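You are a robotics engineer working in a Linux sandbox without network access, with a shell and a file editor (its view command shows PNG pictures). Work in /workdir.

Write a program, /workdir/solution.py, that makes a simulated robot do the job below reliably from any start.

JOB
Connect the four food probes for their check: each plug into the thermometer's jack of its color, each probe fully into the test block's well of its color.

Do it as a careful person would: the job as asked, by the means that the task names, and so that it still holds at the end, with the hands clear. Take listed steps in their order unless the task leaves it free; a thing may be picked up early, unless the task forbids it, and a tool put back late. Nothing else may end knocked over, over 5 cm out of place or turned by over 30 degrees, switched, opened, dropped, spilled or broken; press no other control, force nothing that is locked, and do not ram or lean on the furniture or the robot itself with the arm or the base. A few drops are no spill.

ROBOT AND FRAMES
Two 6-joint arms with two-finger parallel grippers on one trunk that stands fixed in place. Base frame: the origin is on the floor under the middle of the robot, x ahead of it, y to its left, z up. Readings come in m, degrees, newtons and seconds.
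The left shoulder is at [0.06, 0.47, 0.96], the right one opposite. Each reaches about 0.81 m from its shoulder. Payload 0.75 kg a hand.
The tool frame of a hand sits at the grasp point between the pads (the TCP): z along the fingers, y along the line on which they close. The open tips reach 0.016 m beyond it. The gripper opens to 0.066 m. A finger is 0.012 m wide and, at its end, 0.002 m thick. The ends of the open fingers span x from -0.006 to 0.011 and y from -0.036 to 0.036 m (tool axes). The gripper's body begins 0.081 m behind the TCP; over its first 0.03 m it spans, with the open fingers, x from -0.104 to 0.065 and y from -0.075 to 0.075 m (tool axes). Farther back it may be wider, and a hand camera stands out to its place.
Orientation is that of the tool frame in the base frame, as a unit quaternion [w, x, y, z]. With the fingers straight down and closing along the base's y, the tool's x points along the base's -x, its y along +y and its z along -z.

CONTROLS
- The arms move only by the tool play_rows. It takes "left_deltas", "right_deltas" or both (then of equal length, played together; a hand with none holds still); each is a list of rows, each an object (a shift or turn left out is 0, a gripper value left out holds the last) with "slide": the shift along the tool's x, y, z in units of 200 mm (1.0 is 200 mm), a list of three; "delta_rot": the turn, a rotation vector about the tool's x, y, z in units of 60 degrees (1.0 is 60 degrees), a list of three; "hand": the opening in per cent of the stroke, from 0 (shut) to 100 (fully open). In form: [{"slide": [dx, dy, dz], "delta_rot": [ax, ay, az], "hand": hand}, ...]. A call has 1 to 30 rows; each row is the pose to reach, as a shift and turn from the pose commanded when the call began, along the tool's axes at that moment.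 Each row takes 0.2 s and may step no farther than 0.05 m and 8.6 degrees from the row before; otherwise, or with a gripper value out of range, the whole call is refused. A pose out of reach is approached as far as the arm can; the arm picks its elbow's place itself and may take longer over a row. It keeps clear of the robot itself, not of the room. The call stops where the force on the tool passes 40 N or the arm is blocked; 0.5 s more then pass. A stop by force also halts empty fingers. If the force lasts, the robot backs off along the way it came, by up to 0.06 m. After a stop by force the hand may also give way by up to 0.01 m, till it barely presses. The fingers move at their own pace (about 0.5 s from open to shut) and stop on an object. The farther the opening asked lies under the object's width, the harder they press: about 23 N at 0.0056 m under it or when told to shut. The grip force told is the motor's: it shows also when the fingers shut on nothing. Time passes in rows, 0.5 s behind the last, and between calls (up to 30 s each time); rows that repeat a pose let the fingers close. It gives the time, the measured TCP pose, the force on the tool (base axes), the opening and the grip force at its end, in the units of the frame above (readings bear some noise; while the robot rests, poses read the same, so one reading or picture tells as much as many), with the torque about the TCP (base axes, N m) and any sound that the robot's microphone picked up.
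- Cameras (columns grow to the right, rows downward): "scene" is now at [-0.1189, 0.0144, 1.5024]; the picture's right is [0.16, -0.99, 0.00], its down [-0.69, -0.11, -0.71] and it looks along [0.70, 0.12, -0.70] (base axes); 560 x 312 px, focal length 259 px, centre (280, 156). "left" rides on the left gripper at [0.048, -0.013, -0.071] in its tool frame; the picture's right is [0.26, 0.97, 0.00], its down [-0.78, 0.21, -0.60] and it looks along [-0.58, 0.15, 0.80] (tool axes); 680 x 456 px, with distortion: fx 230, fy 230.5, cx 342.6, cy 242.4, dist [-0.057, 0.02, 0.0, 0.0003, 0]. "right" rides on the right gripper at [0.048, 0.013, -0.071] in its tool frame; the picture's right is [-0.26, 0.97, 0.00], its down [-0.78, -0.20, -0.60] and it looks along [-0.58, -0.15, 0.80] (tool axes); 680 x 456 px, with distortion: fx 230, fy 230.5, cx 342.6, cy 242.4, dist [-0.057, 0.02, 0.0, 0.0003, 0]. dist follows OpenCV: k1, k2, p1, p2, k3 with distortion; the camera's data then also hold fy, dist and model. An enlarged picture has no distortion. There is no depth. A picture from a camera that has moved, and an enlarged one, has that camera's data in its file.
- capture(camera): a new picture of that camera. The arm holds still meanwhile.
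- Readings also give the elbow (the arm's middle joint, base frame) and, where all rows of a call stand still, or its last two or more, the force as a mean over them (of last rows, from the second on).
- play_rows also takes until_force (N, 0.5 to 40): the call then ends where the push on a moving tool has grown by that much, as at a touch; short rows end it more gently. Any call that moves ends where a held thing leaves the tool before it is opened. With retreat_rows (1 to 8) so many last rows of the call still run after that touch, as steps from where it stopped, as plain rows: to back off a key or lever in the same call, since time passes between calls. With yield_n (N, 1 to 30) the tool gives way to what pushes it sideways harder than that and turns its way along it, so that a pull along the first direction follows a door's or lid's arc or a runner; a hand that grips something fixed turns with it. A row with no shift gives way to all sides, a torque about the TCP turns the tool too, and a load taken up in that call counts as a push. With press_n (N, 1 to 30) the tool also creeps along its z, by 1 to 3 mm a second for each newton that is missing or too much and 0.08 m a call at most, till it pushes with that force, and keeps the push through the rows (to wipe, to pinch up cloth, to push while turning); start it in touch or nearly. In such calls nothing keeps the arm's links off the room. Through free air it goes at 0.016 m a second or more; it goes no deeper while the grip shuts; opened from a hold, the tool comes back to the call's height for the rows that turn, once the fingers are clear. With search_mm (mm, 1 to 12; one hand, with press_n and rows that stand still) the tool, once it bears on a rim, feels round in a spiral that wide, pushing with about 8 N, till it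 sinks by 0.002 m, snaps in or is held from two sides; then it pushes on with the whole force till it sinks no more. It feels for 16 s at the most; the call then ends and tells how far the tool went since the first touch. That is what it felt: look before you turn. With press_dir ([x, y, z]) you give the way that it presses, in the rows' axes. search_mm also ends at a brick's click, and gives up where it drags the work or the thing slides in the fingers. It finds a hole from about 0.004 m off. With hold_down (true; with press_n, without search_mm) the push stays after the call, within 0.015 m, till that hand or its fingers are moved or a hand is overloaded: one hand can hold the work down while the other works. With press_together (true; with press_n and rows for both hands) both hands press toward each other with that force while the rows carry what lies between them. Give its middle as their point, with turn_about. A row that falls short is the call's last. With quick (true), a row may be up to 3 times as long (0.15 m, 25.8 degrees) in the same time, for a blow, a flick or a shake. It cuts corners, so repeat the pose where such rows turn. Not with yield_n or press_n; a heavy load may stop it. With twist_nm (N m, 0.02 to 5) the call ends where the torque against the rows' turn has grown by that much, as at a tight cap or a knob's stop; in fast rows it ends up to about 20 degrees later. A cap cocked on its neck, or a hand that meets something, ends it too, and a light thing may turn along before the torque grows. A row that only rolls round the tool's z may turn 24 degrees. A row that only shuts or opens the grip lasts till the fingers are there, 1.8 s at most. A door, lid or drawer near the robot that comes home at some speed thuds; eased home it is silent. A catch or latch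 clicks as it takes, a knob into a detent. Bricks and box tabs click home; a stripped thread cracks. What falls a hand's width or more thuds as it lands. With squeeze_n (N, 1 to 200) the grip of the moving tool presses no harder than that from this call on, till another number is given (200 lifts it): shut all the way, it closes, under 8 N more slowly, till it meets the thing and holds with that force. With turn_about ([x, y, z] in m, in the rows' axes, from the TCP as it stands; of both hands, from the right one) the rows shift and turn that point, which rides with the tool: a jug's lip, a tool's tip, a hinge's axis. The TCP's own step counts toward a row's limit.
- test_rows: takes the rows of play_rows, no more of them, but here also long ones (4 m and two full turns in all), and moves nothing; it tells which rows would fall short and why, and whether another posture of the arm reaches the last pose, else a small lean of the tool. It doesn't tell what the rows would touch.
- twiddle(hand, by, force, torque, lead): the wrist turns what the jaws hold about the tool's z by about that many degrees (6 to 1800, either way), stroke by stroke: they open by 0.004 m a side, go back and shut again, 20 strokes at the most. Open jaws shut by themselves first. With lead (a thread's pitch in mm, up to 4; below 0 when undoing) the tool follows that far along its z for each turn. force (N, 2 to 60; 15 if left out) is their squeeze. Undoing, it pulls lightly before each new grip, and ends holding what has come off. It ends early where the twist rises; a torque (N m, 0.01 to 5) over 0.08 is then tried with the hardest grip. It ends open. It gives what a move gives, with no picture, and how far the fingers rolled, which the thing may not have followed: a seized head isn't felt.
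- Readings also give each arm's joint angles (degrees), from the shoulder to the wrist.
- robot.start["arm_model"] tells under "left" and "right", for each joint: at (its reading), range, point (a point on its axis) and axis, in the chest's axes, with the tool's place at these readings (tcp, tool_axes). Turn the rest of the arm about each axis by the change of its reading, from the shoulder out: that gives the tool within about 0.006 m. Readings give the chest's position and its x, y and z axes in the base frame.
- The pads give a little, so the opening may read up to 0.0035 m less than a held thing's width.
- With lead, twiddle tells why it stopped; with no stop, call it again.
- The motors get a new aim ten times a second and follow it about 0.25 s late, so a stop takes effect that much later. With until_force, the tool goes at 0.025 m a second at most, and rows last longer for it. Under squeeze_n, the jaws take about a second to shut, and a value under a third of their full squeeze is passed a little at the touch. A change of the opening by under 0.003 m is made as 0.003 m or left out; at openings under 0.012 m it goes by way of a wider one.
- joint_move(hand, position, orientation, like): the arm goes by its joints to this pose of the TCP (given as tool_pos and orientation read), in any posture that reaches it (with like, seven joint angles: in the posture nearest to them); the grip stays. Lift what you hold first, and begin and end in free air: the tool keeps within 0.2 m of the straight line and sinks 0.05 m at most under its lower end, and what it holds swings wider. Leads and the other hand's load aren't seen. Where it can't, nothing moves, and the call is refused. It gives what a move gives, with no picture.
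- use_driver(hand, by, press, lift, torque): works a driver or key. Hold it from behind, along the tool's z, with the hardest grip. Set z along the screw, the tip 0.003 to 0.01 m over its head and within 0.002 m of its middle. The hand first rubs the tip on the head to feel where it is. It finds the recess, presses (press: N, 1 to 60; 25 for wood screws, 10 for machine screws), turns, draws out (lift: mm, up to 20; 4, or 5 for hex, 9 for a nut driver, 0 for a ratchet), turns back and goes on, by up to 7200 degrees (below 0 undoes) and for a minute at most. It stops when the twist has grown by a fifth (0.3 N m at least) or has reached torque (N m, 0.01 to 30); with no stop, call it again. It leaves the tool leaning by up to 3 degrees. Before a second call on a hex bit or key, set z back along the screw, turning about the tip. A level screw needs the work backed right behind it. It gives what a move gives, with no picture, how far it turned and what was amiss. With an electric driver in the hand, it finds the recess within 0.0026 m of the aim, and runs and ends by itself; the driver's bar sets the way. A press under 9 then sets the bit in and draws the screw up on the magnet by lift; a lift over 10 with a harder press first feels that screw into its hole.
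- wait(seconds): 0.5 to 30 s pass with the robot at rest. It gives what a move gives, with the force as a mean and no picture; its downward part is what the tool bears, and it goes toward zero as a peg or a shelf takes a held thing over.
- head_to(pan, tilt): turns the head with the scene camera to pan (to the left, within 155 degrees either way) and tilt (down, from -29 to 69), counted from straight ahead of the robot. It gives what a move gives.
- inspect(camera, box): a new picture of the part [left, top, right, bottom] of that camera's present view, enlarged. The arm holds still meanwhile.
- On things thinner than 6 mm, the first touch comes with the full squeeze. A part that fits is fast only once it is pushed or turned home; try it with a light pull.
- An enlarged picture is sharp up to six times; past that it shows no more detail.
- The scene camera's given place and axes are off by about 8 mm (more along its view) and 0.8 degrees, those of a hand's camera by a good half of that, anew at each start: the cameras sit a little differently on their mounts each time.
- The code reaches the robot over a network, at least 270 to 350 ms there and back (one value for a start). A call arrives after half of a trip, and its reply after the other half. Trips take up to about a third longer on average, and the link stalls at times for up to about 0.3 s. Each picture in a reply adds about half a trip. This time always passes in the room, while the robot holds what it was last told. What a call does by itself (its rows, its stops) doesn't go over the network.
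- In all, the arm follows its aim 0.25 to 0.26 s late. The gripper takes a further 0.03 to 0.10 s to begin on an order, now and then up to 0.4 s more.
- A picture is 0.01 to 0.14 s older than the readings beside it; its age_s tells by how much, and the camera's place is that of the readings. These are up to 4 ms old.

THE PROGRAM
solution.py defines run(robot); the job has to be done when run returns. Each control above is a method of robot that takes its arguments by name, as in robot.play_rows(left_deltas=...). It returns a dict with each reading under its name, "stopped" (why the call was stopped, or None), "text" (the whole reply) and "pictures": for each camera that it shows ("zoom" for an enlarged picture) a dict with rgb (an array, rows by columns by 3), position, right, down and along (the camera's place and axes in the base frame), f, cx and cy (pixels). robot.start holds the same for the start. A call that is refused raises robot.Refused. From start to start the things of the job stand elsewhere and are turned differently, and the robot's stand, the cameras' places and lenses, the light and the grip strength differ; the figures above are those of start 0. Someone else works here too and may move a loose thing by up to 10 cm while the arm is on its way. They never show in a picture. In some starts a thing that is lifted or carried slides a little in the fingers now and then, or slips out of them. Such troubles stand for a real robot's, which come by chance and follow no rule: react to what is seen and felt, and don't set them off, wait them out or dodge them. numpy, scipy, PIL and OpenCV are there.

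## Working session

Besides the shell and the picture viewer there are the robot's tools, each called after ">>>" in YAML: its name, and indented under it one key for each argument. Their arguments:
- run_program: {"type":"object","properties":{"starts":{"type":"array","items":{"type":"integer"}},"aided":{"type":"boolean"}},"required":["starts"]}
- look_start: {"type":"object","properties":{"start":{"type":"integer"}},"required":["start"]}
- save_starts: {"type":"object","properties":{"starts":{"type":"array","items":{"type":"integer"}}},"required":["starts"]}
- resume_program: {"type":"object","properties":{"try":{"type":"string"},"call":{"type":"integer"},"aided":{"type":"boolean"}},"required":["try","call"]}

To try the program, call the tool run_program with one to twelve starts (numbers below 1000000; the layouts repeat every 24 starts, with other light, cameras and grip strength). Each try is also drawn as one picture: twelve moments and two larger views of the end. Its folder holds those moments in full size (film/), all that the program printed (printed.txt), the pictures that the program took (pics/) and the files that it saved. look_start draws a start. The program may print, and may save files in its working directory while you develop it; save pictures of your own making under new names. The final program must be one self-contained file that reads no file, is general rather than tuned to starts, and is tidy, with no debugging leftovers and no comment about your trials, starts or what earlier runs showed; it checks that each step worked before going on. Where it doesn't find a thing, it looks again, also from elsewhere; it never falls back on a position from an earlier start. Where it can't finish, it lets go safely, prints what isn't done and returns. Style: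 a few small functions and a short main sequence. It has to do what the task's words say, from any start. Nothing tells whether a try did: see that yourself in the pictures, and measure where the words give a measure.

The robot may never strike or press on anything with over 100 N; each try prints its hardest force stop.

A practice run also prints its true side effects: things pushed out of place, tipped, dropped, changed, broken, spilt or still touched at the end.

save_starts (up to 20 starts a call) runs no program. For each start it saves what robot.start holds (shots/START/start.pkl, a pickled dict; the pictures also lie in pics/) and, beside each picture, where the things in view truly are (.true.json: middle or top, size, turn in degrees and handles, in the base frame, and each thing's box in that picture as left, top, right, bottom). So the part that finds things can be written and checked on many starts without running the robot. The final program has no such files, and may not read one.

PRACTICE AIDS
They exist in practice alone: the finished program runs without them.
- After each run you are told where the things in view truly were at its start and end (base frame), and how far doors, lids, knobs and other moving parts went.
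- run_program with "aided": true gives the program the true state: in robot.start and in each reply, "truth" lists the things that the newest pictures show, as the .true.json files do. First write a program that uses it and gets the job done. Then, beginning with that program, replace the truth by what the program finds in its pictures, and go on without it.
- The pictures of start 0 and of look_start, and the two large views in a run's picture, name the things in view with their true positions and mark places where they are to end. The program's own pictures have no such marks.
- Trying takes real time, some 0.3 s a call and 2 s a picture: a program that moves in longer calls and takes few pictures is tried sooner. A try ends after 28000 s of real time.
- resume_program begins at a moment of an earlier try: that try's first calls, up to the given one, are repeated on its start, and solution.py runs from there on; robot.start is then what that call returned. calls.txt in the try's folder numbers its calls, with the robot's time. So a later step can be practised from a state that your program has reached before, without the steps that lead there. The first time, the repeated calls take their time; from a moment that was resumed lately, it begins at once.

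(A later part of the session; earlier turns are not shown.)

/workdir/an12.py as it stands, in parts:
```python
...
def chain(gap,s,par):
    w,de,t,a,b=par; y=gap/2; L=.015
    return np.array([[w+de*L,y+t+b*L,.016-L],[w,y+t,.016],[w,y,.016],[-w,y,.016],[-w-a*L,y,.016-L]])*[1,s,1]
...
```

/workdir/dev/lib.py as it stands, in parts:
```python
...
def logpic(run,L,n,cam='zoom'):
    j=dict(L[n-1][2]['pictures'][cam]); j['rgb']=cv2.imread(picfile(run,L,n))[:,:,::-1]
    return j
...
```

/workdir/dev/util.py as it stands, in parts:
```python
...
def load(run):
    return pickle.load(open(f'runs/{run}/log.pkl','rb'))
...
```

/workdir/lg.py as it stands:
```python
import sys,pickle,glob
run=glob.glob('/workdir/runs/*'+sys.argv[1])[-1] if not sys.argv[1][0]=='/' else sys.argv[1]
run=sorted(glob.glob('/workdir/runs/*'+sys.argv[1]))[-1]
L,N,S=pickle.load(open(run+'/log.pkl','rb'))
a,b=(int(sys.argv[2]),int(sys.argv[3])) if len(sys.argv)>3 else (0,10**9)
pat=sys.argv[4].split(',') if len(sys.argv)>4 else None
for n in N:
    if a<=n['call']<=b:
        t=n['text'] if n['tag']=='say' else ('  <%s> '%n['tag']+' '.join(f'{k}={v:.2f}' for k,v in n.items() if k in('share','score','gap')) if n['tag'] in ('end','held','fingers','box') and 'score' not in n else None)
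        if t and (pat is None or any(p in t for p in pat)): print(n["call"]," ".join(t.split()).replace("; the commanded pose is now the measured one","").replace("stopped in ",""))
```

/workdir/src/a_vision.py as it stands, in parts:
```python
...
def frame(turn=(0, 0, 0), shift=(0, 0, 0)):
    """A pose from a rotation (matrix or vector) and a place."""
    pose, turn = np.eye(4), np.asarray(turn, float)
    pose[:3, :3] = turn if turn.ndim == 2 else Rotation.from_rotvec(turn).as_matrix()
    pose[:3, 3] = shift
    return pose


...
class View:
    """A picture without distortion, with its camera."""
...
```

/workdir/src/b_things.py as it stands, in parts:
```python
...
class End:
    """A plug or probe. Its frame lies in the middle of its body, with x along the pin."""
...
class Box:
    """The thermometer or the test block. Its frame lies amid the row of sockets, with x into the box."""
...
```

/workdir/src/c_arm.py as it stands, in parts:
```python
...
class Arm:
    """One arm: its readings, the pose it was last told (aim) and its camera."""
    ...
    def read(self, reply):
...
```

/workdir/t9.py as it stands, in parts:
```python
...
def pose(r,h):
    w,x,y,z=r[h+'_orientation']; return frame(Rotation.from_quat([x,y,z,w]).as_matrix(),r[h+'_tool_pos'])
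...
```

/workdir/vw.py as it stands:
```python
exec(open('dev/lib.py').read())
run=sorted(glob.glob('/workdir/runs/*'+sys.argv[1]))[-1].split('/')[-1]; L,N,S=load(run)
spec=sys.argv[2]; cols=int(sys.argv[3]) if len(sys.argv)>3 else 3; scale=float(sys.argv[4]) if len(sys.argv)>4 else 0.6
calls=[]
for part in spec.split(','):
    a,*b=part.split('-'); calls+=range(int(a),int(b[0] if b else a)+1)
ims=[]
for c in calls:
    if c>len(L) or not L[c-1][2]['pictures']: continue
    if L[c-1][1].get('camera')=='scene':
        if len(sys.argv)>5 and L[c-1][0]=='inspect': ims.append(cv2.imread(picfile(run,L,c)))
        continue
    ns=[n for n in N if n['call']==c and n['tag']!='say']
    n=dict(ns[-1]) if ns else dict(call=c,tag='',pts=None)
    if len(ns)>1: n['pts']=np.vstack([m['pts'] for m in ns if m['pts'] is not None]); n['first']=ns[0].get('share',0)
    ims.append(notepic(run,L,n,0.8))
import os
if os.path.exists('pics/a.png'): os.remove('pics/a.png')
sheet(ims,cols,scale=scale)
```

View /workdir/pics/a.png

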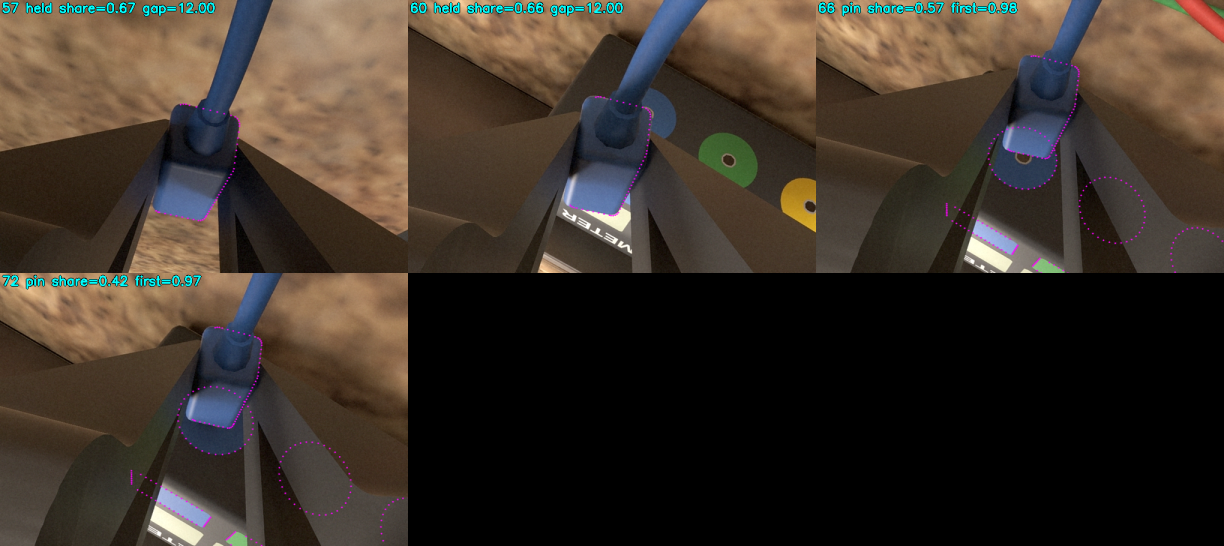

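```bash
cd /workdir && cat dev/util.py; cat > dev/chain.py <<'EOF'
"""helpers: re-runs the hand-camera measurements of logged runs with the present source."""
class FakeArm:
    fingers=Arm.fingers
    def __init__(s,c,L):
        s.set(c,L); s.hold=c['hold']
    def set(s,c,L):
        s.pose,s.mount,s.gap,s.c,s.L=c['pose'],c['mount'],c['gap'],c,L
    def look(s,points,margin):
        v=View(logpic(s.c['run'],s.L,s.c['call'])); v.pose=s.pose@s.mount; return v
def episodes(run):
    C,snaps=pickle.load(open(f'/workdir/runs/{run}/cases.pkl','rb')); out=[]; cur=None
    for c in C:
        if c['fn']=='sight_end': cur=None; continue
        if cur is None or cur[-1]['end'][:2]!=c['end'][:2]: cur=[]; out.append(cur)
        cur.append(c)
    return out,snaps
def make_end(c):
    e=End(*c['end'][:2]); e.box=Box(c['box'][0],c['box'][1]); e.box.free=list(c['box'][2]); e.pose=c['end'][2]; return e
def tilt(h): return np.degrees(np.arctan2(h[2,0],-h[0,0]))
EOF
cat > t15.py <<'EOF'
exec(open('dev/lib.py').read()); exec(open('dev/chain.py').read())
for run in sorted(glob.glob('runs/020*')):
    run=run[5:]; E,snaps=episodes(run); print(run)
    for ep in E:
        f=lambda h:f"({h[0,3]*1e3:.1f} {h[1,3]*1e3:.1f} {h[2,3]*1e3:.1f} {tilt(h):.0f})"
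        print(ep[0]['call'],ep[0]['side'][0],ep[0]['end'][1][0]+ep[0]['end'][0][:2],f(ep[0]['hold']),*[f(c['hold_after']) for c in ep[:3]+ep[-1:]])
EOF
python3 t15.py
```

```text
import pickle
np.set_printoptions(precision=4,suppress=True,linewidth=200)
def load(run):
    return pickle.load(open(f'runs/{run}/log.pkl','rb'))
def draw(view,outline,pose,img=None):
    if img is None: img=np.ascontiguousarray(view.rgb.clip(0,255).astype(np.uint8)[:,:,::-1])
    for what,p,o in outline((inv(pose)@view.pose)[:3,3]):
        for u in view.project(apply(pose,p)): cv2.circle(img,(int(u[0]*16),int(u[1]*16)),10,(255,0,255),-1,cv2.LINE_AA,4)
    return img
def sheet(ims,cols,name='pics/a.png',scale=1):
    H=max(i.shape[0] for i in ims); W=max(i.shape[1] for i in ims)
    pad=[np.pad(i,((0,H-i.shape[0]),(0,W-i.shape[1]),(0,0))) for i in ims]
    while len(pad)%cols: pad.append(np.zeros((H,W,3),np.uint8))
    im=np.vstack([np.hstack(pad[r:r+cols]) for r in range(0,len(pad),cols)])
    cv2.imwrite(name,cv2.resize(im,None,fx=scale,fy=scale,interpolation=cv2.INTER_AREA))
def mm(T):
    t=twist(T); return f"{np.round(t[:3]*1e3,2)} {np.round(np.degrees(t[3:]),2)}"
def show(trace,pad=25,scale=3,gain=1.0):
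    v=trace[0][0]; px=np.vstack([t[2] for t in trace]); px=px[v.holds(px)]; lo=np.maximum(px.min(0)-pad,0).astype(int); hi=np.minimum(px.max(0)+pad,v.size).astype(int)
    im=np.ascontiguousarray((255*(v.rgb/255).clip(0,1)**gain).astype(np.uint8)[lo[1]:hi[1],lo[0]:hi[0],::-1]); im=cv2.resize(im,None,fx=scale,fy=scale,interpolation=cv2.INTER_CUBIC)
    for _,what,p,n,g,c in trace:
        for a,b,w in zip(p,p+n*g[:,None],c):
            cv2.circle(im,tuple(((a-lo+.5)*scale*16-8).astype(int)),14,(255,0,255),-1,cv2.LINE_AA,4)
            if w>.2: cv2.circle(im,tuple(((b-lo+.5)*scale*16-8).astype(int)),14,(0,255,0),-1,cv2.LINE_AA,4)
    return im
020_start51
48 l bpl (-5.7 2.0 14.3 12) (-4.6 0.1 12.2 16) (-6.7 0.5 14.7 6) (-6.9 0.5 15.1 6) (-6.2 0.3 13.9 6)
89 l gpl (-5.8 0.7 13.7 12) (-5.8 0.3 13.5 13) (-5.7 0.3 13.2 13) (-6.0 0.4 13.7 13) (-6.3 0.6 14.3 12)
139 l ypl (-4.7 1.4 14.1 12) (-5.7 0.5 14.5 11) (-5.6 0.7 15.0 8) (-5.5 0.6 14.6 9) (-5.4 0.6 14.6 8)
178 l rpl (-5.1 1.0 14.3 12) (-6.4 0.6 15.3 12) (-5.5 0.3 13.5 15) (-5.6 0.4 13.7 15) (-6.0 0.6 14.6 13)
252 r gpr (-4.3 0.5 16.5 12) (-6.8 -0.3 16.2 14) (-6.7 -0.3 15.9 14) (-6.7 -0.2 15.9 14) (-6.7 -0.3 16.0 14)
294 r rpr (-4.9 2.2 13.2 12) (-9.3 -0.9 15.1 12) (-9.2 -0.8 14.7 12) (-8.9 -0.6 14.1 13) (-8.5 -0.4 13.3 15)
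336 r bpr (-3.6 10.3 18.4 12) (2.8 -0.3 8.7 14) (2.8 -0.3 8.7 14)
358 r bpr (7.3 1.4 12.1 12) (5.0 -0.7 9.7 15) (5.0 -0.7 9.7 15)
381 r ypr (-4.5 3.5 13.4 12) (-8.5 -0.6 15.0 13) (-8.0 -0.5 14.0 14) (-8.1 -0.5 14.0 14) (-8.2 -0.6 14.2 14)
423 r bpr (-16.7 1.8 16.9 12) (-18.6 0.3 15.0 15) (-18.7 0.1 17.7 19) (-18.5 0.1 17.9 20) (-18.7 -0.1 18.3 20)
020_start52
57 l bpl (-3.3 -0.8 16.6 36) (-6.1 0.7 19.3 34) (-9.4 1.9 26.4 26) (-9.6 2.2 27.1 27) (-9.1 2.0 25.9 27)
104 r bpl (-2.1 -3.1 18.5 12) (2.1 -0.6 11.1 12) (2.6 -0.3 10.2 15) (2.5 -0.3 10.4 14) (2.5 -0.2 10.3 14)
142 r gpl (-3.9 1.7 15.9 24) (-6.6 -1.1 18.1 26) (-4.9 -0.3 15.3 29) (-5.2 -0.5 15.8 29) (-5.3 -0.5 15.9 28)
182 r ypl (-4.8 0.6 14.1 15) (-6.9 -0.5 15.0 18) (-6.1 -0.2 13.7 20) (-6.5 -0.4 14.4 19) (-6.9 -0.8 15.1 17)
235 l rpl (-3.4 -1.6 12.7 15) (-4.9 0.3 14.2 13) (-5.1 0.4 14.5 12) (-5.1 0.4 14.6 12) (-4.9 0.3 14.0 13)
312 r gpr (9.0 -1.6 11.1 12) (11.5 -0.8 10.7 6) (12.3 -0.3 9.5 7) (12.3 -0.1 9.1 8) (12.4 0.0 8.3 10)
353 r rpr (-5.7 1.0 12.9 12) (-4.4 -1.0 13.6 6) (-3.6 -0.4 11.8 9) (-3.4 -0.2 11.3 10) (-3.2 -0.1 11.0 10)
400 r bpr (-4.0 -3.2 17.1 12) (0.7 -0.4 10.8 9) (0.7 -0.4 10.9 10) (0.7 -0.3 10.7 10) (0.7 -0.2 10.7 10)
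444 r ypr (-6.1 2.2 12.9 12) (-3.5 -0.5 12.6 7) (-3.2 -0.3 11.9 8) (-3.2 -0.2 11.9 8) (-2.9 -0.0 11.0 8)
020_start61
44 r bpl (-3.4 -1.3 15.2 27) (0.2 0.9 9.2 30) (0.0 0.5 9.6 29) (-0.6 0.3 10.8 29) (-0.8 0.2 11.0 28)
86 l gpl (-5.4 -0.6 16.1 24) (-3.8 0.3 15.0 23) (-4.2 0.5 15.8 22) (-4.4 0.6 16.1 21) (-4.4 0.6 16.2 21)
126 r gpl (-1.1 -0.2 13.6 12) (-0.2 -0.2 13.1 12) (-0.3 -0.3 13.4 11) (-0.3 -0.3 13.3 12) (-0.3 -0.3 13.4 11)
183 r ypl (-3.8 -1.4 15.2 24) (1.1 1.6 5.6 26) (-3.5 -0.1 13.4 20) (-3.8 -0.3 14.0 20) (-3.5 -0.2 13.5 18)
239 l rpl (-6.5 -0.9 14.0 12) (-6.2 0.5 13.8 10) (-5.7 0.2 13.0 12) (-5.6 0.1 12.4 10) (-5.6 0.2 12.7 8)
308 r gpr (-3.4 2.0 13.2 12) (-6.7 -0.3 14.1 13) (-6.5 -0.3 13.6 14) (-6.3 -0.2 13.2 14) (-6.0 0.0 12.5 15)
353 r rpr (-3.7 1.6 13.6 12) (-7.1 -0.4 14.0 13) (-6.8 -0.4 13.3 14) (-6.8 -0.3 13.2 14) (-6.5 -0.2 12.6 15)
394 r bpr (-3.0 1.8 13.3 12) (-5.8 -0.3 12.7 14) (-5.7 -0.3 12.6 14) (-5.7 -0.2 12.6 14) (-5.7 -0.2 12.6 13)
439 r ypr (-2.7 0.6 12.6 12) (-6.9 -0.5 14.9 13) (-6.7 -0.4 14.4 14) (-6.6 -0.3 14.1 14) (-6.5 -0.2 13.8 14)
020_start64
74 r bpl (2.5 -3.9 12.0 33) (-3.8 -1.0 17.6 35) (-2.9 -0.4 15.6 37) (-2.5 -0.4 14.8 38) (-2.5 -0.4 14.8 38)
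104 l gpl (-3.5 0.1 11.2 -0) (-4.4 0.3 11.2 -3) (-4.4 0.3 11.2 -3)
127 r gpl (-6.9 -0.3 16.6 33) (-8.3 0.3 23.2 22) (-10.4 -0.9 27.5 16) (-10.7 -0.9 28.0 16) (-10.5 -1.2 28.2 16)
169 l ypl (-3.9 0.8 14.3 18) (-5.0 0.3 14.3 18) (-5.1 0.4 14.9 16) (-5.2 0.4 14.9 16) (-5.0 0.3 14.6 16)
207 l rpl (-4.6 -0.0 12.9 9) (-4.9 0.4 13.3 7) (-4.4 0.1 12.0 10) (-4.6 0.3 12.4 10) (-4.5 0.3 12.3 9)
245 r bpl (-0.9 0.8 13.7 18) (0.6 -0.1 9.8 23) (0.1 -0.4 11.4 19) (0.1 -0.4 11.5 18) (0.0 -0.4 11.6 18)
020_start67
51 l bpl (-5.3 0.4 15.9 27) (-4.8 -0.3 12.5 31) (-6.8 0.6 17.1 25) (-6.9 0.7 17.2 25) (-7.2 0.8 17.8 25)
95 r gpl (-1.8 0.2 20.1 25) (-1.0 -1.0 21.3 24) (0.4 -0.4 17.1 21) (-1.2 -1.1 21.7 24) (-1.2 -1.1 21.7 25)
137 r ypl (-2.6 1.4 17.0 13) (-1.9 -0.7 17.6 13) (-1.3 -0.5 16.5 15) (-1.6 -0.6 17.0 15) (-1.8 -0.6 17.4 14)
178 r rpl (-2.4 -0.2 14.2 13) (-2.2 -0.6 14.0 15) (1.2 0.6 5.8 12) (-2.4 -0.6 14.3 14) (-2.6 -0.7 14.9 14)
242 r gpr (-3.7 -3.6 13.0 12) (-1.9 -0.3 11.1 13) (-2.4 -0.4 12.1 12) (-2.2 -0.3 11.8 12) (-2.2 -0.4 11.8 13)
282 r rpr (-4.8 -2.7 13.3 12) (-3.2 -0.2 11.4 13) (-3.3 -0.3 11.7 13) (-3.4 -0.3 11.8 13) (-3.3 -0.3 12.6 12)
326 r bpr (-5.7 -6.6 18.0 12) (-0.6 -0.1 9.9 14) (-1.8 -0.5 12.4 12) (-1.7 -0.5 12.3 12) (-1.7 -0.5 12.3 12)
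367 r ypr (-4.3 -3.3 13.2 12) (-2.3 0.1 9.7 15) (-4.3 -0.5 13.5 11) (-2.8 0.0 11.1 10) (-3.2 -0.2 12.0 10)
```

```bash
cd /workdir && grep -l search_mm runs/*/solution.py dev/*.py | head; cat > t16.py <<'EOF'
exec(open('dev/lib.py').read())
def joints(run,side,a,b):
    L,N,S=load(run)
    for i in range(a,b):
        n,k,r=L[i-1]
        if n=='play_rows':
            rows=k[side+'_deltas']; print(i,len(rows),np.round(np.array(rows[-1]['slide'])*200,1),np.round(np.array(rows[-1]['delta_rot'])*60,1),np.round(np.array(r[side+'_tool_pos'])*1e3,1),r[side+'_joint angles'],r[side+'_ft_force'])
joints('020_start61','left',90,102); print()
joints('020_start61','right',187,216)
EOF
python3 t16.py
```

```text
runs/011_start0/solution.py
dev/e6.py
90 8 [ 4.6 20.8 47.6] [ 6.2  1.  -2.3] [433.8 -47.3 962.2] [55.0, 37.6, 0.0, 58.6, -3.4, 50.5, 60.5] [-3.7, 5.8, -1.1]
92 7 [-8.4  1.3  7.5] [0.3 0.3 0.1] [444.7 -47.7 957. ] [53.8, 39.4, 0.0, 56.5, -1.7, 50.7, 58.3] [-5.7, 6.2, -1.2]
94 8 [-0.1 -1.4 -0.7] [-0.2 -0.4 -0.2] [443.3 -49.6 959. ] [54.1, 39.5, 0.0, 56.0, -2.1, 51.0, 58.8] [-4.1, 5.8, -0.6]
96 8 [-1.   1.3  0.6] [-0.3  0.2 -0.4] [445.5 -47.6 958.9] [53.9, 39.9, 0.0, 55.0, -2.5, 52.2, 59.3] [-4.4, 5.5, -1.1]
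98 8 [ 1.6 -0.9  0.5] [0.3 0.4 0. ] [443.7 -51.4 957. ] [54.1, 40.2, 0.0, 54.9, -1.7, 51.7, 58.9] [-4.3, 5.7, -1.9]
100 8 [-1.4  1.3 -2.5] [-0.3  0.  -0.2] [444.5 -47.  959.1] [53.8, 39.6, 0.0, 55.4, -1.8, 52.2, 59.1] [-3.8, 4.6, -0.8]

187 8 [11.   0.5 46.3] [-4.7  5.2  2.9] [432.5 -19.8 964.9] [54.5, 36.5, 0.0, 56.2, -12.9, 70.9, 54.9] [-3.7, -5.5, -0.6]
189 7 [-6.8 -1.1  9.1] [-0.6  0.3  0.1] [444.  -19.6 958.9] [53.4, 38.4, 0.0, 54.0, -12.0, 70.9, 53.8] [-4.4, -5.1, -0.6]
191 8 [ 1.6 -0.9 -0.8] [-0.1  0.  -0.1] [440.4 -22.5 959.3] [53.4, 37.1, 0.0, 56.2, -12.0, 69.8, 53.6] [-3.8, -5.1, -1.4]
193 8 [-1.6  1.9  1.7] [ 0.  -0.3  0.2] [443.8 -20.  957.7] [53.4, 37.8, 0.0, 55.3, -12.3, 69.7, 53.9] [-3.6, -5.3, -0.9]
195 3 [-4.  -1.3  5.7] [ 0. -0. -0.] [449.8 -18.5 954.3] [52.9, 39.1, 0.0, 53.7, -11.8, 69.7, 53.2] [-4.6, -6.8, -1.4]
196 1 [-1.9 -0.1  0.7] [ 0. -0. -0.] [449.9 -18.3 954.3] [52.9, 39.2, 0.0, 53.4, -11.7, 70.0, 53.2] [-7.6, -8.1, -1.7]
197 2 [-7.  -5.8  1. ] [ 0.3 -0.4  0.7] [449.8 -17.6 954.1] [52.8, 39.5, 0.0, 52.9, -11.3, 70.3, 52.8] [-5.7, -4.1, 0.0]
198 2 [-6.9 -5.8  1. ] [ 0.3 -0.4  0.7] [449.8 -17.6 954. ] [52.8, 39.6, 0.0, 52.8, -11.4, 70.5, 53.0] [-10.5, -5.9, -1.9]
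199 2 [-6.9 -5.8  1.1] [ 0.3 -0.4  0.7] [450.  -17.5 953.9] [52.8, 39.6, 0.0, 52.8, -11.4, 70.4, 53.0] [-6.9, 1.7, 3.1]
200 2 [-7.1 -5.9  1.2] [ 0.3 -0.4  0.7] [450.2 -16.8 952.4] [52.9, 39.6, 0.0, 53.1, -11.5, 69.9, 53.1] [-8.7, 1.9, 3.1]
201 2 [-7.1 -5.9  1.1] [ 0.3 -0.4  0.6] [450.1 -17.5 952.4] [52.9, 39.6, 0.0, 53.1, -11.6, 70.0, 52.7] [-12.7, -2.7, -1.4]
203 5 [40.1 28.4 -5.4] [-1.5  2.  -3.3] [449.9 -16.4 951.2] [53.0, 39.7, 0.0, 53.2, -11.7, 69.7, 53.2] [2.1, 3.3, 1.9]
204 3 [11.6  0.4 -4.1] [ 0. -0. -0.] [439.4 -18.7 936.7] [53.8, 39.0, 0.0, 56.9, -12.1, 68.3, 54.7] [5.4, 7.7, 0.3]
205 8 [-9.9 -0.8 -4.3] [-0.   1.4 -0.2] [443.  -20.9 957.5] [53.0, 38.5, 0.0, 53.7, -10.9, 71.6, 52.8] [-4.0, -4.6, -1.6]
207 8 [-0.1  0.9 -2. ] [-0.4  0.6 -0.2] [443.4 -19.3 960.7] [52.8, 38.6, 0.0, 52.9, -10.0, 72.0, 52.0] [-4.6, -5.6, -1.4]
209 8 [ 1.  -1.4  1.4] [ 0.3  0.1 -0.1] [442.6 -19.6 958. ] [52.9, 39.0, 0.0, 52.7, -10.2, 72.3, 52.1] [-3.3, -5.2, -0.8]
211 3 [-5.6 -1.8  5.8] [-0.  0. -0.] [449.2 -22.3 954.4] [52.2, 39.6, 0.0, 52.3, -9.9, 72.0, 51.4] [-4.4, -5.2, 0.0]
212 1 [-1.9 -0.1  0.6] [-0.  0. -0.] [450.9 -21.  954.3] [52.1, 39.9, 0.0, 51.7, -9.9, 72.0, 51.3] [-4.1, -5.7, -1.0]
213 1 [-1.7 -0.1  0.5] [-0.  0. -0.] [452.5 -20.5 953.8] [52.0, 40.4, 0.0, 51.0, -9.8, 72.3, 51.1] [-5.3, -6.0, -3.0]
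214 1 [-4.1 -2.3  0.8] [ 0.1 -0.1  0.3] [454.1 -20.6 954. ] [51.8, 40.9, 0.0, 49.9, -9.5, 73.0, 50.7] [-6.6, -7.7, -1.6]
215 1 [-5.2 -3.2  0.9] [ 0.1 -0.2  0.4] [456.5 -20.5 954. ] [51.6, 41.5, 0.0, 48.9, -9.3, 73.6, 50.3] [-5.3, -4.8, -0.9]
```

```bash
cd /workdir && grep -n "search_mm" -B12 -A10 dev/e6.py | cut -c1-220 | head -70; cut -c1-260 runs/011_start0/printed.txt | head -40
```

```text
62-        nonlocal lag
63-        want,u=goal(off,dy,dz); A=lag@want; bk=moved(A,-u*.03)
64-        a.play(a.rows(a.aim,bk,.03)+[bk]+a.rows(bk,A,.006)); lag=A@inv(a.pose); return u
65-    a.go(moved(goal(.022,0,-.008)[0],Z*.03-X*.03))
66-    approach(.022,0,-.008); see(True); approach(.012,0,-.006); see(pin=kind=='probe'); approach(.010,0,-.006); see(pin=kind=='probe')
67-    ax=lambda:(inv(a.aim)[:3,:3]@B[:3,0]).tolist()
68-    def told(): print('   >',[l[:260] for l in a.reply['text'].split('\n') if not l.startswith(('left_','right_','left j','right j','chest','head'))],'F',a.force)
69-    for i,(dy,dz) in enumerate(offsets):
70-        for it in range(3):
71-            u=approach(.005,dy,dz); tip,hit=see(inhand=False)
72-            if np.linalg.norm(hit[1:]-[dy,dz])<.0005: break
73-        a.go(moved(a.aim,u/u[0]*(-tip[0,3])),step=.002,hold=1)
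74:        a.go(a.aim,hold=4,press_n=8,press_dir=ax(),search_mm=4); told(); a.aim=a.pose
75-        see(inhand=False)
76-        if i<len(offsets)-1:
77-            a.go(moved(a.aim,-B[:3,0]*(.02+max(0,truth()[0][0])/1e3)),step=.004); see()
78-    if truth()[0][0]>4:
79-        for f in (15,25,25):
80-            a.go(a.aim,hold=14,press_n=f,press_dir=ax(),yield_n=3); told(); a.aim=a.pose; see(inhand=False)
81-    a.go(a.aim,gap=.025,hold=3); a.go(moved(a.aim,Z*.10-X*.04))
82-    r=robot.inspect(camera='scene',box=[200,100,400,212]); LOG.append(('capture',{},r,None)); T.update({t['name']:t for t in r['truth']})
83-    print('after',truth())
84-def run(robot):
===== probe red 5 0.03
down t 6.7 pos [ 0.394  -0.2417  0.9335] err [-0.21 -0.75 -1.1 ] [-0.1   0.3   0.11] F [0.2 0.6 1.5] gap 0.035  
down t 8.2 pos [ 0.3946 -0.2416  0.9271] err [ 0.39 -0.65  0.5 ] [-0.02  0.22  0.12] F [-0.5  0.2  9.6] gap 0.0346  
down t 9.5 pos [ 0.3951 -0.2416  0.9267] err [ 0.89 -0.65  8.1 ] [ 0.12 -0.44 -0.02] F [-3.9 -2.4 19.6] gap 0.0334  
H [ 2.58 -2.32 -3.07] [-1.09 -0.13  0.29] 0.92 0.013
  tip [-23.7   -1.    -3.77] [-3.94  1.98  1.94] hit [ -4. -19.] slip [ 0.  -0.3 -0.4] 0.7 0.85 true [-24.9  -3.9   0. ] [0.511, -0.074] -87.0
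  tip [-12.67   0.6    0.71] [0.33 0.8  0.4 ] hit [-0.7 -7. ] slip [-0.4 -0.1 -0.5] 0.66 0.85 true [-13.7  -0.5   2. ] [0.511, -0.074] -87.0
  tip [-9.29  1.34  0.01] [ 0.6  -0.    0.33] hit [ 0.4 -5.4] slip [-0.   0.1 -0.2] 0.67 0.85 true [-10.7   0.3   1. ] [0.511, -0.074] -87.0
  tip [-4.68  1.19  3.38] [ 0.22 -0.14  0.14] hit [0.7 0.7] slip [ 0.1 -0.2  0.4] 0.67 0.79 true [-5.6  1.1  4. ] [0.511, -0.074] -87.0
  tip [-5.1   0.45  2.71] [ 0.04  0.07 -0.18] hit [-0.1 -0.3] slip [ 0.  -0.2  0.3] 0.65 0.82 true [-5.6  1.1  4. ] [0.511, -0.074] -87.0
   > ['time_s: 42.0', 'the right tool went since the first touch: [0.0083, 0.0009, -0.0005]', 'stopped in row 5 (right hand): it sank and bears again, or is held from two sides; the commanded pose is now the measured one'] F [-1.4 -0.8  0.7]
  tip [25.75  0.86 -2.81] [-0.11  1.76  0.11] hit [ 3.8 13.3] slip [-0.4 -0.8  2.2] 0.65 0.76 true [25.1  0.3  0. ] [0.511, -0.074] -88.0
  tip [-14.65   3.78  -6.66] [-0.91  0.29 -1.94] hit [  1.6 -15.4] slip [-1.3  0.5  5.6] 0.79 0.73 true [-14.2   4.4  -7. ] [0.509, -0.074] -86.0
  tip [-3.77  2.26 15.61] [ 1.01 -1.22 -0.31] hit [ 1.9 13.5] slip [ 0.2 -0.2  0.4] 0.63 0.8 true [-3.4  1.6 14. ] [0.509, -0.074] -86.0
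  tip [-4.32  4.95  3.75] [ 0.32 -0.32  0.28] hit [4.5 1.2] slip [ 0.2 -0.2  0.4] 0.79 0.8 true [-3.2  3.6  3. ] [0.509, -0.074] -86.0
  tip [-5.32  1.98  3.09] [-0.27  0.1  -0.27] hit [ 1.4 -0.1] slip [ 0.4 -0.3  0.6] 0.7 0.82 true [-4.4  1.7  3. ] [0.509, -0.074] -86.0
   > ['time_s: 69.1', 'the right tool went since the first touch: [0.007, 0.0019, 0.0019]', 'stopped in row 5 (right hand): it sank and bears again, or is held from two sides; the commanded pose is now the measured one'] F [0.6 2.  1.1]
  tip [-0.    5.6  -0.91] [0.05 1.83 5.81] hit [ 5.6 -0.9] slip [-0.4 -1.2  2. ] 0.89 0.79 true [0.8 0.6 1. ] [0.513, -0.072] -89.0
  tip [-18.92   3.96  -8.91] [-0.57  0.38  5.3 ] hit [  3.5 -20.8] slip [-0.2 -1.2  1.9] 0.99 0.87 true [-18.2  -0.1  -8. ] [0.513, -0.072] -89.0
  tip [-3.44 -0.49  5.35] [ 0.23 -0.13 -0.26] hit [-0.9  3.2] slip [0.  0.  0.7] 0.66 0.77 true [-3.2  0.6  6. ] [0.513, -0.072] -89.0
  tip [-4.08  0.75  5.2 ] [ 0.08 -0.04 -0.27] hit [0.3 2.7] slip [0.1 0.1 0.8] 0.69 0.77 true [-3.2  1.6  5. ] [0.513, -0.072] -89.0
  tip [-5.51  0.52  5.37] [-0.03  0.03  0.11] hit [-0.1  1.9] slip [0.1 0.1 0.7] 0.69 0.77 true [-5.2  0.7  6. ] [0.513, -0.072] -89.0
   > ['time_s: 92.3', 'the right tool went since the first touch: [0.0092, -0.0025, 0.004]', 'stopped in row 5 (right hand): it sank and bears again, or is held from two sides; the commanded pose is now the measured one'] F [3.8 3.9 0.7]
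  tip [0.35 1.59 3.16] [-0.22  2.31  5.69] hit [1.6 3.4] slip [-0.2  0.4 -1. ] 0.75 0.87 true [-0.1 -3.2  5. ] [0.521, -0.071] -92.0
  tip [-18.37   1.85  -6.48] [-0.65  3.08  6.53] hit [  1.7 -19.4] slip [-0.2  0.4 -1.2] 0.91 0.87 true [-18.1  -2.8  -3. ] [0.521, -0.071] -92.0
  tip [-4.24 -0.65  3.46] [ 0.12 -0.27 -0.29] hit [-1.1  0.8] slip [0.1 0.2 0.4] 0.63 0.77 true [-4.2  0.7  4. ] [0.521, -0.071] -92.0
  tip [-4.8   0.32  1.37] [ 0.19 -0.2  -0.17] hit [-0.2 -1.6] slip [0.1 0.2 0.3] 0.68 0.74 true [-5.2  0.7  2. ] [0.521, -0.071] -92.0
  tip [-5.24 -0.65  1.14] [-0.1  -0.03 -0.26] hit [-1.3 -2.2] slip [0.1 0.3 0.5] 0.64 0.76 true [-5.2  0.7  2. ] [0.521, -0.071] -92.0
   > ['time_s: 112.4', 'the right tool went since the first touch: [0.0162, -0.0024, 0.0011]', 'stopped in row 5 (right hand): it sank and bears again, or is held from two sides; the commanded pose is now the measured one'] F [5.1 4.7 6.9]
  tip [17.61  0.77 -2.33] [ 0.06  1.05 -0.2 ] hit [2.8 9.3] slip [ 0.1 -0.8  1.3] 0.71 0.78 true [17.8  1.5 -1. ] [0.521, -0.071] -92.0
  tip [ 10.02 -11.36  -1.7 ] [1.31 2.91 0.72] hit [-10.5   4.9] slip [-1.   2.2 -1. ] 0.13 0.67 true [14.8  1.3 -1. ] [0.508, -0.074] -89.0
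  tip [-1.43 14.51  1.13] [-1.34 -0.53 -2.9 ] hit [14.3  0.3] slip [ 1.8 -1.8 -0.3] 0.95 0.77 true [ 1.1 16.6 -1. ] [0.506, -0.074] -89.0
  tip [-4.14 -1.47  1.4 ] [-0.4  -0.29 -0.43] hit [-2. -1.] slip [ 1.7 -2.  -0.2] 0.55 0.76 true [-2.2 -2.4  0. ] [0.506, -0.074] -89.0
  tip [-4.02  1.01  3.39] [ 0.45 -0.1   0.45] hit [0.6 1. ] slip [ 1.8 -2.  -0.1] 0.62 0.8 true [-2.2 -0.4  2. ] [0.506, -0.074] -89.0
   > ['time_s: 134.3', 'the right tool went since the first touch: [0.0066, 0.0037, 0.0005]', 'stopped in row 5 (right hand): it sank and bears again, or is held from two sides; the commanded pose is now the measured one'] F [ 0.2 -0.2  2.1]
  tip [16.77  3.64  0.07] [0.63 0.87 2.16] hit [ 4.8 10.2] slip [ 1.9 -3.2 -0.3] 0.71 0.8 true [18.8 -0.5 -1. ] [0.51, -0.072] -92.0
   > ['time_s: 139.3'] F [-13.9  -5.6   5.4]
  tip [24.88  6.52 -1.77] [0.12 2.91 3.32] hit [ 7.9 14.5] slip [ 1.2 -0.2 -0.9] 0.77 0.37 true [26.1 -0.4  0. ] [0.519, -0.068] -94.0
   > ['time_s: 144.0', 'right hand out of reach, approached as far as the arm can: row 14 (row 14: the arm is stretched; short by 0.0 m and 0.0 degrees)', 'heard: snap'] F [-21.   -4.7   5.5]
  tip [59.83 10.61 -7.38] [1.55 0.67 5.34] hit [10.8 28.6] slip [-4.5  0.5  3. ] 0.4 0.25 true [44.5  0.   0. ] [0.524, -0.067] -90.0
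```

```bash
cd /workdir && cat > t16.py <<'EOF'
exec(open('dev/lib.py').read())
def P(r,side):
    w,x,y,z=r[side+'_orientation']; return frame(Rotation.from_quat([x,y,z,w]).as_matrix(),r[side+'_tool_pos'])
rowsA=[]
for run in sorted(glob.glob('runs/020*')+glob.glob('runs/017*')):
    run=run[5:]; L,N,S=load(run)
    says=[n for n in N if n['tag']=='say']
    for i,n in enumerate(says):
        if n['text'].startswith('miss') and i+1<len(says) and says[i+1]['text'].startswith('push'):
            c=n['call']; k=L[c][1]; side='left' if 'left_deltas' in k else 'right'
            p0=P(L[c-2][2],side); p1=P(L[c][2],side); cmd=p0[:3,:3]@np.array(k[side+'_deltas'][-1]['slide'])*200
            got=(p1[:3,3]-p0[:3,3])*1e3
            nxt=[m for m in says[i+1:i+12] if m['text'].startswith('pin')]
            t=nxt[0]['text'].split(']')[0][4:] if nxt else ''
            st=[np.round((P(L[c+j+1][2],side)[:3,3]-P(L[c+j][2],side)[:3,3])*1e3,1) for j in range(2) if L[c+j+1][0]=='play_rows']
            rowsA.append(np.r_[cmd,got-cmd])
            if run.startswith('020'): print(run[-2:],c,side[0],np.round(cmd,1),np.round(got-cmd,1),*st,' '.join(t.split()))
A=np.array(rowsA); print(len(A),A.mean(0),A.std(0))
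EOF
python3 t16.py | sed 's/  */ /g'
```

```text
51 59 l [ 6.6 1.1 -5.2] [-1. -0. 0.9] [ 2.5 -0.2 -1.2] [ 2.9 -0.2 -0.4] [ 7.8 -0. -0.8
51 96 l [ 6.5 1.5 -4.4] [-0.1 -0.7 -1.1] [ 2.2 -0.8 0.7] [ 0.2 0.2 -0.6] [ 1.8 -0.9 -0.3
51 111 l [ 8. 1.6 -5.2] [-0.4 -0.4 -0.8] [ 2.3 -0.3 -0.1] [ 0.9 -0.1 0.4] [ 9.4 0.1 -1.
51 146 l [ 6.8 1.1 -5.3] [ 0. -1.2 0.7] [ 2.1 -0.7 0.1] [ 0.9 0.5 -0.8] [ 8.6 0.2 -0.6
51 187 l [ 8. 1.6 -6.1] [-0.4 -0.3 -0.2] [ 1.6 0.1 -0.5] [1.8 0.1 0.2] [ 8.8 0.2 -0.8
51 259 r [ 8.1 -1.3 -5. ] [-0.3 -0.9 0.1] [ 2.2 0.8 -0.6] [3.5 0.2 0.4] [ 8.9 0.3 -0.5
51 303 r [ 8.2 0.3 -4.4] [-1.1 1.5 -0.5] [2.3 0.3 0. ] [ 0.3 0.6 -0.5] [ 8.3 0.3 -0.6
51 388 r [ 8. -1. -4.8] [ 0.7 0.4 -0.1] [ 1.8 -0.1 -0.6] [ 3.6 -0.2 0.7] [ 9. 0.4 -0.2
51 430 r [ 7.8 -0.5 -3.5] [0.6 0.5 0.5] [ 1.3 0.4 -0.2] [ 0.4 -0.1 -0.1] [ 8.7 0.1 -0.4
52 66 l [ 7. -0.8 -4.6] [ 0.7 -1.1 0.6] [1.5 0. 0.1] [ 1.9 -0.6 0.1] [ 8.7 -2.1 0.1
52 113 r [ 7.1 -0.7 -5.2] [-0.6 1.1 0.2] [ 2.1 -1.1 0.3] [ 0.4 0.7 -0.6] [ 7.8 0.1 -0.8
52 151 r [ 8.7 -0.2 -3.5] [ 0.2 1.1 -0.3] [0.9 0.6 0.1] [ 2.7 -1.4 -0.2] [ 9.3 -0.1 -0.6
52 189 r [ 8. -1.5 -3.9] [ 0. -0.3 0.8] [ 1.2 1.9 -0.5] [ 0.2 0.6 -0.2] [1.6 2.1 0.3
52 202 r [ 7.6 -1.6 -4.8] [ 0.6 -0.5 -0.3] [ 1.5 1.3 -0.6] [0.1 0. 0.1] [ 9.5 -0.2 -0.8
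52 242 l [ 7.9 0.7 -6.4] [-0.4 -0.6 0.4] [ 2.3 0. -0.7] [ 0.7 -0.4 0.8] [ 7.7 -0.1 -0.4
52 321 r [ 7.4 -0.4 -5.3] [-0.6 0.1 -0.2] [ 1.3 0.7 -0.5] [ 4.3 -0.1 1.4] [ 9.4 0.7 -0.3
52 362 r [ 6.9 -0.9 -4.9] [ 0.2 0.6 -0. ] [ 1.6 -0.2 0.1] [ 1.2 0. -0.1] [ 9.6 0.4 -0.3
52 407 r [ 6.6 0.2 -4.3] [0.5 0.1 0.6] [1.2 0.1 0. ] [ 1.2 -0.2 -0.3] [ 9.2 0.3 -0.4
52 451 r [ 7.1 -0.3 -5.2] [ 0.5 0. -0.1] [ 0.7 0.7 -0.9] [ 1.6 0.4 -1.
52 460 r [ 6.8 -1.4 -3.9] [0.5 0.5 0.3] [ 1.8 0. -0.7] [ 2.9 0.3 -0.3] [ 9. 0.4 -0.4
61 53 r [ 7.2 0.6 -4.6] [-1. 1.8 0.6] [ 0.3 -0.1 -1.2] [0.1 0. 0. ] [ 6. 0.4 -0.3
61 133 r [ 7.8 -1.5 -6.7] [-1.4 0.2 -0.5] [ 1.9 1.2 -0.4] [0.4 0.2 0.3] [ 1.3 1.2 -1.5
61 142 r [ 7.1 -0.3 -6.1] [-0. 0.7 0.2] [ 1. 1.6 -0.4] [ 0. 0.2 -0.1] [ 0.4 3.8 -1.
61 154 r [ 5.6 -0.2 -5.9] [ 0.3 0.1 -0.7] [1.2 0.7 0.3] [ 0.1 -0.1 0. ] [ 7.9 -0.2 -1.3
61 194 r [ 5.7 -0.5 -4.1] [0.3 2. 0.7] [0.1 0.2 0. ] [-0.1 0.7 -0.2] [-0.1 3.5 -0.6
61 210 r [ 7.2 -1. -3.9] [-0.6 -1.7 0.3] [ 1.7 1.3 -0.1] [ 1.6 0.5 -0.5] [ 6.1 0.2 -0.
61 248 l [ 8.1 -0.4 -7.5] [ 0.5 -0.1 0.1] [ 1.4 -0.3 -0.2] [ 1.1 -0.1 -0.4] [ 7.7 -0.1 -0.6
61 317 r [ 6.2 -1.1 -3.8] [-0.6 -0.5 0.5] [ 1.8 0.8 -0.5] [ 1.9 0.1 -0.2] [ 8.9 0.7 -0.6
61 360 r [ 8. 0.2 -5.4] [-0. 0.9 -0.8] [ 1.2 0.8 -0.2] [ 4.8 -1.6 0.8] [ 9.3 0.4 -0.5
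61 405 r [ 8.3 -0.4 -4.9] [ 0.2 0.1 -0.8] [ 1.3 -0.1 -0.2] [ 4.4 -0.3 1. ] [ 9.7 0.5 -0.1
61 446 r [ 8.8 -0.5 -4.9] [1. 0.8 0.1] [ 2.4 -0.3 -0.2] [ 1.9 -0.1 0.3] [ 8.5 0.3 -0.
64 134 r [ 7.7 0.5 -4.9] [0.3 1.2 0.5] [2. 0. 0.2] [ 1.6 -0.3 -1.3] [ 7.6 0.1 -1.2
64 176 l [ 6.6 -1. -5. ] [-0.6 -0.8 0.3] [ 1.8 -0.3 -0.1] [1.6 0.5 0.3] [ 7.4 -0.2 -0.2
64 214 l [ 6.8 -1.4 -7.4] [ 0.2 -0.8 1.5] [ 2. 0.2 -0.9] [ 2.2 0.1 -0.2] [ 8.2 -0.1 -0.7
64 252 r [ 7.3 -0.5 -6. ] [-0.3 1.5 0.1] [1.3 0. 0. ] [ 3.1 -1.3 0.1] [ 7.9 0.3 -0.3
67 58 l [ 7.3 -1.6 -2.8] [0.6 0.5 0.6] [ 1.1 -1.1 -0.1] [ 1.5 -0.4 0.1] [ 9. -0.2 -1.
67 104 r [ 7.5 -1.5 -4.8] [-0.3 1. -0.2] [ 1.9 -0.1 -0.2] [2.4 0.1 0. ] [ 8. -0. -1.2
67 146 r [ 6.6 -0.5 -5.8] [-1.5 -0.1 -0.4] [ 3.7 0.5 -0.2] [0.4 0.4 0. ] [ 7. 0.1 -0.7
67 187 r [ 6.7 0. -5.1] [0.5 0.5 0.6] [ 2.1 -0.2 -0.8] [ 1.7 -0.1 0. ] [ 8.9 0.2 -0.9
67 249 r [ 8.2 -0.6 -3.8] [-0.1 -0. 0.3] [ 2.1 0.3 -0.6] [ 2.6 0. -0.1] [ 8.9 0.2 -0.7
67 293 r [ 7.3 0.7 -4.2] [ 0.2 1.6 -0.3] [ 1.3 -0.3 -0.3] [ 2.8 0. -0.1] [ 7.6 0.1 -0.6
67 333 r [ 7. -0.6 -3.2] [-0.4 0.6 -1.1] [1. 0.5 0.1] [ 4.3 -1.3 1. ] [ 8.9 -0.1 -0.7
67 374 r [ 8.4 0.3 -4.5] [ 0.1 0.3 -0.3] [ 1.6 0.1 -0.6] [ 1.3 -0.1 0. ] [10.3 -0. -0.8
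89 [ 7.3434 -0.3815 -4.8517 -0.0895 0.0321 0.1022] [0.7639 0.9384 1.1122 0.6136 0.8165 0.6156]
```

```bash
cd /workdir && python3 lg.py 020_start64 0 62 | cut -c1-150 | awk 'NR<=8 || /STOP|TROUBLE|rest|ease|box/ || NR%3==0'; python3 lg.py 020_start64 130 156 | cut -c1-150
```

```text
6 rest plug -inf
8 <fingers> share=0.96
10 <box> share=0.83
10 box [2.4 9.4 8.2] [-1.6 -1.2 2.8] offset [-2. -6. -7.] skew [0. 0. 0.] [0.4 1.2 3.2] 0.37
11 settle [-4.8 -1.7 -9.7] [-0.5 -0.3 0.6] [-3.2 -6.3 -0.3]
12 settle [-0.8 0.7 -0.9] [-0.4 -0.2 -0.2] [-2.1 -3.7 0.6]
14 push [ 4.4 0.9 -1.1] [ 0.7 -0.1 -0.1] 0.02
15 push [ 4.4 3.9 -1. ] [-2.2 0. 0.3] 0.017
16 push [ 4.7 4.6 -1.1] [-1.4 4.1 1.8] 0.017
19 push [15. 2.4 -0.6] [3.2 7.4 2.5] 0.013
22 push [15.5 4.7 -1.8] [-1.7 5.8 2.3] 0.011
25 push [22.8 5.5 -0.5] [-4.5 1.2 1.8] 0.007
28 push [23. 6. -8.6] [-2.4 14.8 3.6] 0.007
31 STOP row 2 (right hand): the arm was blocked (hand on something outside) 0.0 [-4.5 -6.6 -0.8]
34 TROUBLE blue plug row 2 (right hand): the arm was blocked (hand on something outside)
39 rest plug -inf
41 <box> share=0.99
41 box [-0.2 -0.5 0.6] [-0.1 -0.7 -0.1] offset [-1. -6. -6.] skew [0. 0. 0.] [0.2 1.9 3.2] 0.68
44 push [4.9 0.2 0.8] [0. 1.1 0.3] 0.01
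47 push [5.5 5.5 0.1] [-1.8 5.8 1.5] 0.007
50 push [ 5.6 4.5 -3.7] [-9.9 2.6 0.8] 0.007
53 ease [ 5.4 4.2 -2.5] [3.2 3.7 1.5]
62 rest plug 0.0012
130 <held> share=0.61 gap=11.80
130 hold [ 3.5 -1.1 -3.2] [-0.2 -5.5 0.2] foreign 0.0
132 pin [-19.8 1.8 15. ] [15.1 -0.2 -0.6] slip [ 0.4 -0. -0.4] [-0.1 -0.1 -0. ] 0.98 0.54
132 miss [ 0. 3.5 -0.1]
134 pin [-7.3 -0.4 4.5] [15.1 -0.2 -0.1] slip [ 0.4 -0.1 -0.5] [-0.1 -0.4 0.1] 1.0 0.59
134 miss [ 0. 0.3 -1.1]
136 push [2. 0. 0.2] [-0.5 0.8 -0.3] 0.031
137 push [ 3.6 -0.3 -1.1] [-1.1 -1. 0.5] 0.03
138 push [ 4.4 -0.1 -1.4] [-4.3 -2.8 0.3] 0.029
139 push [ 6.9 -1.5 -1. ] [1.3 4.3 2.3] 0.028
140 push [ 7.7 -0.6 -1.1] [-3.8 -4. 0.4] 0.027
141 pin [ 7.6 0.1 -1.2] [15.2 0.4 0.1] slip [-0.5 -0.2 0.3] [0. 0.3 0.1] 0.97 0.41
142 push [ 8. 0.3 -1.3] [-5.4 -5.1 1.2] 0.025
143 push [10.1 0.9 -1.7] [-5.7 -3.2 0.3] 0.025
144 push [10.7 0.6 -2.1] [-10.4 -4.8 0.1] 0.023
144 thrust 15
145 push [11. 0.5 -2.1] [-7.4 0.5 4.9] 0.023
145 thrust 20
146 push [13.7 0.1 -1.8] [-5.8 1.9 4.2] 0.022
146 thrust 25
147 STOP row 6 (right hand): the arm was blocked 0.0118 [2.8 2.1 1.3]
147 push [20.1 -0.5 -2.5] [9. 7.6 3. ] 0.021
147 thrust 25
148 STOP row 6 (right hand): the arm was blocked 0.0118 [-0.7 -0.5 -2.6]
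148 push [23.7 -0.5 -2.3] [ 5.5 5. -0.9] 0.018
148 thrust 25
149 STOP row 6 (right hand): the held thing left the tool 0.0 [-1.6 -1.9 -1.6]
152 TROUBLE green plug it slipped out of the fingers
```

```bash
cd /workdir && python3 vw.py 020_start64 123,127,130,134,141,74 3 0.6
```

```text
(no output)
```

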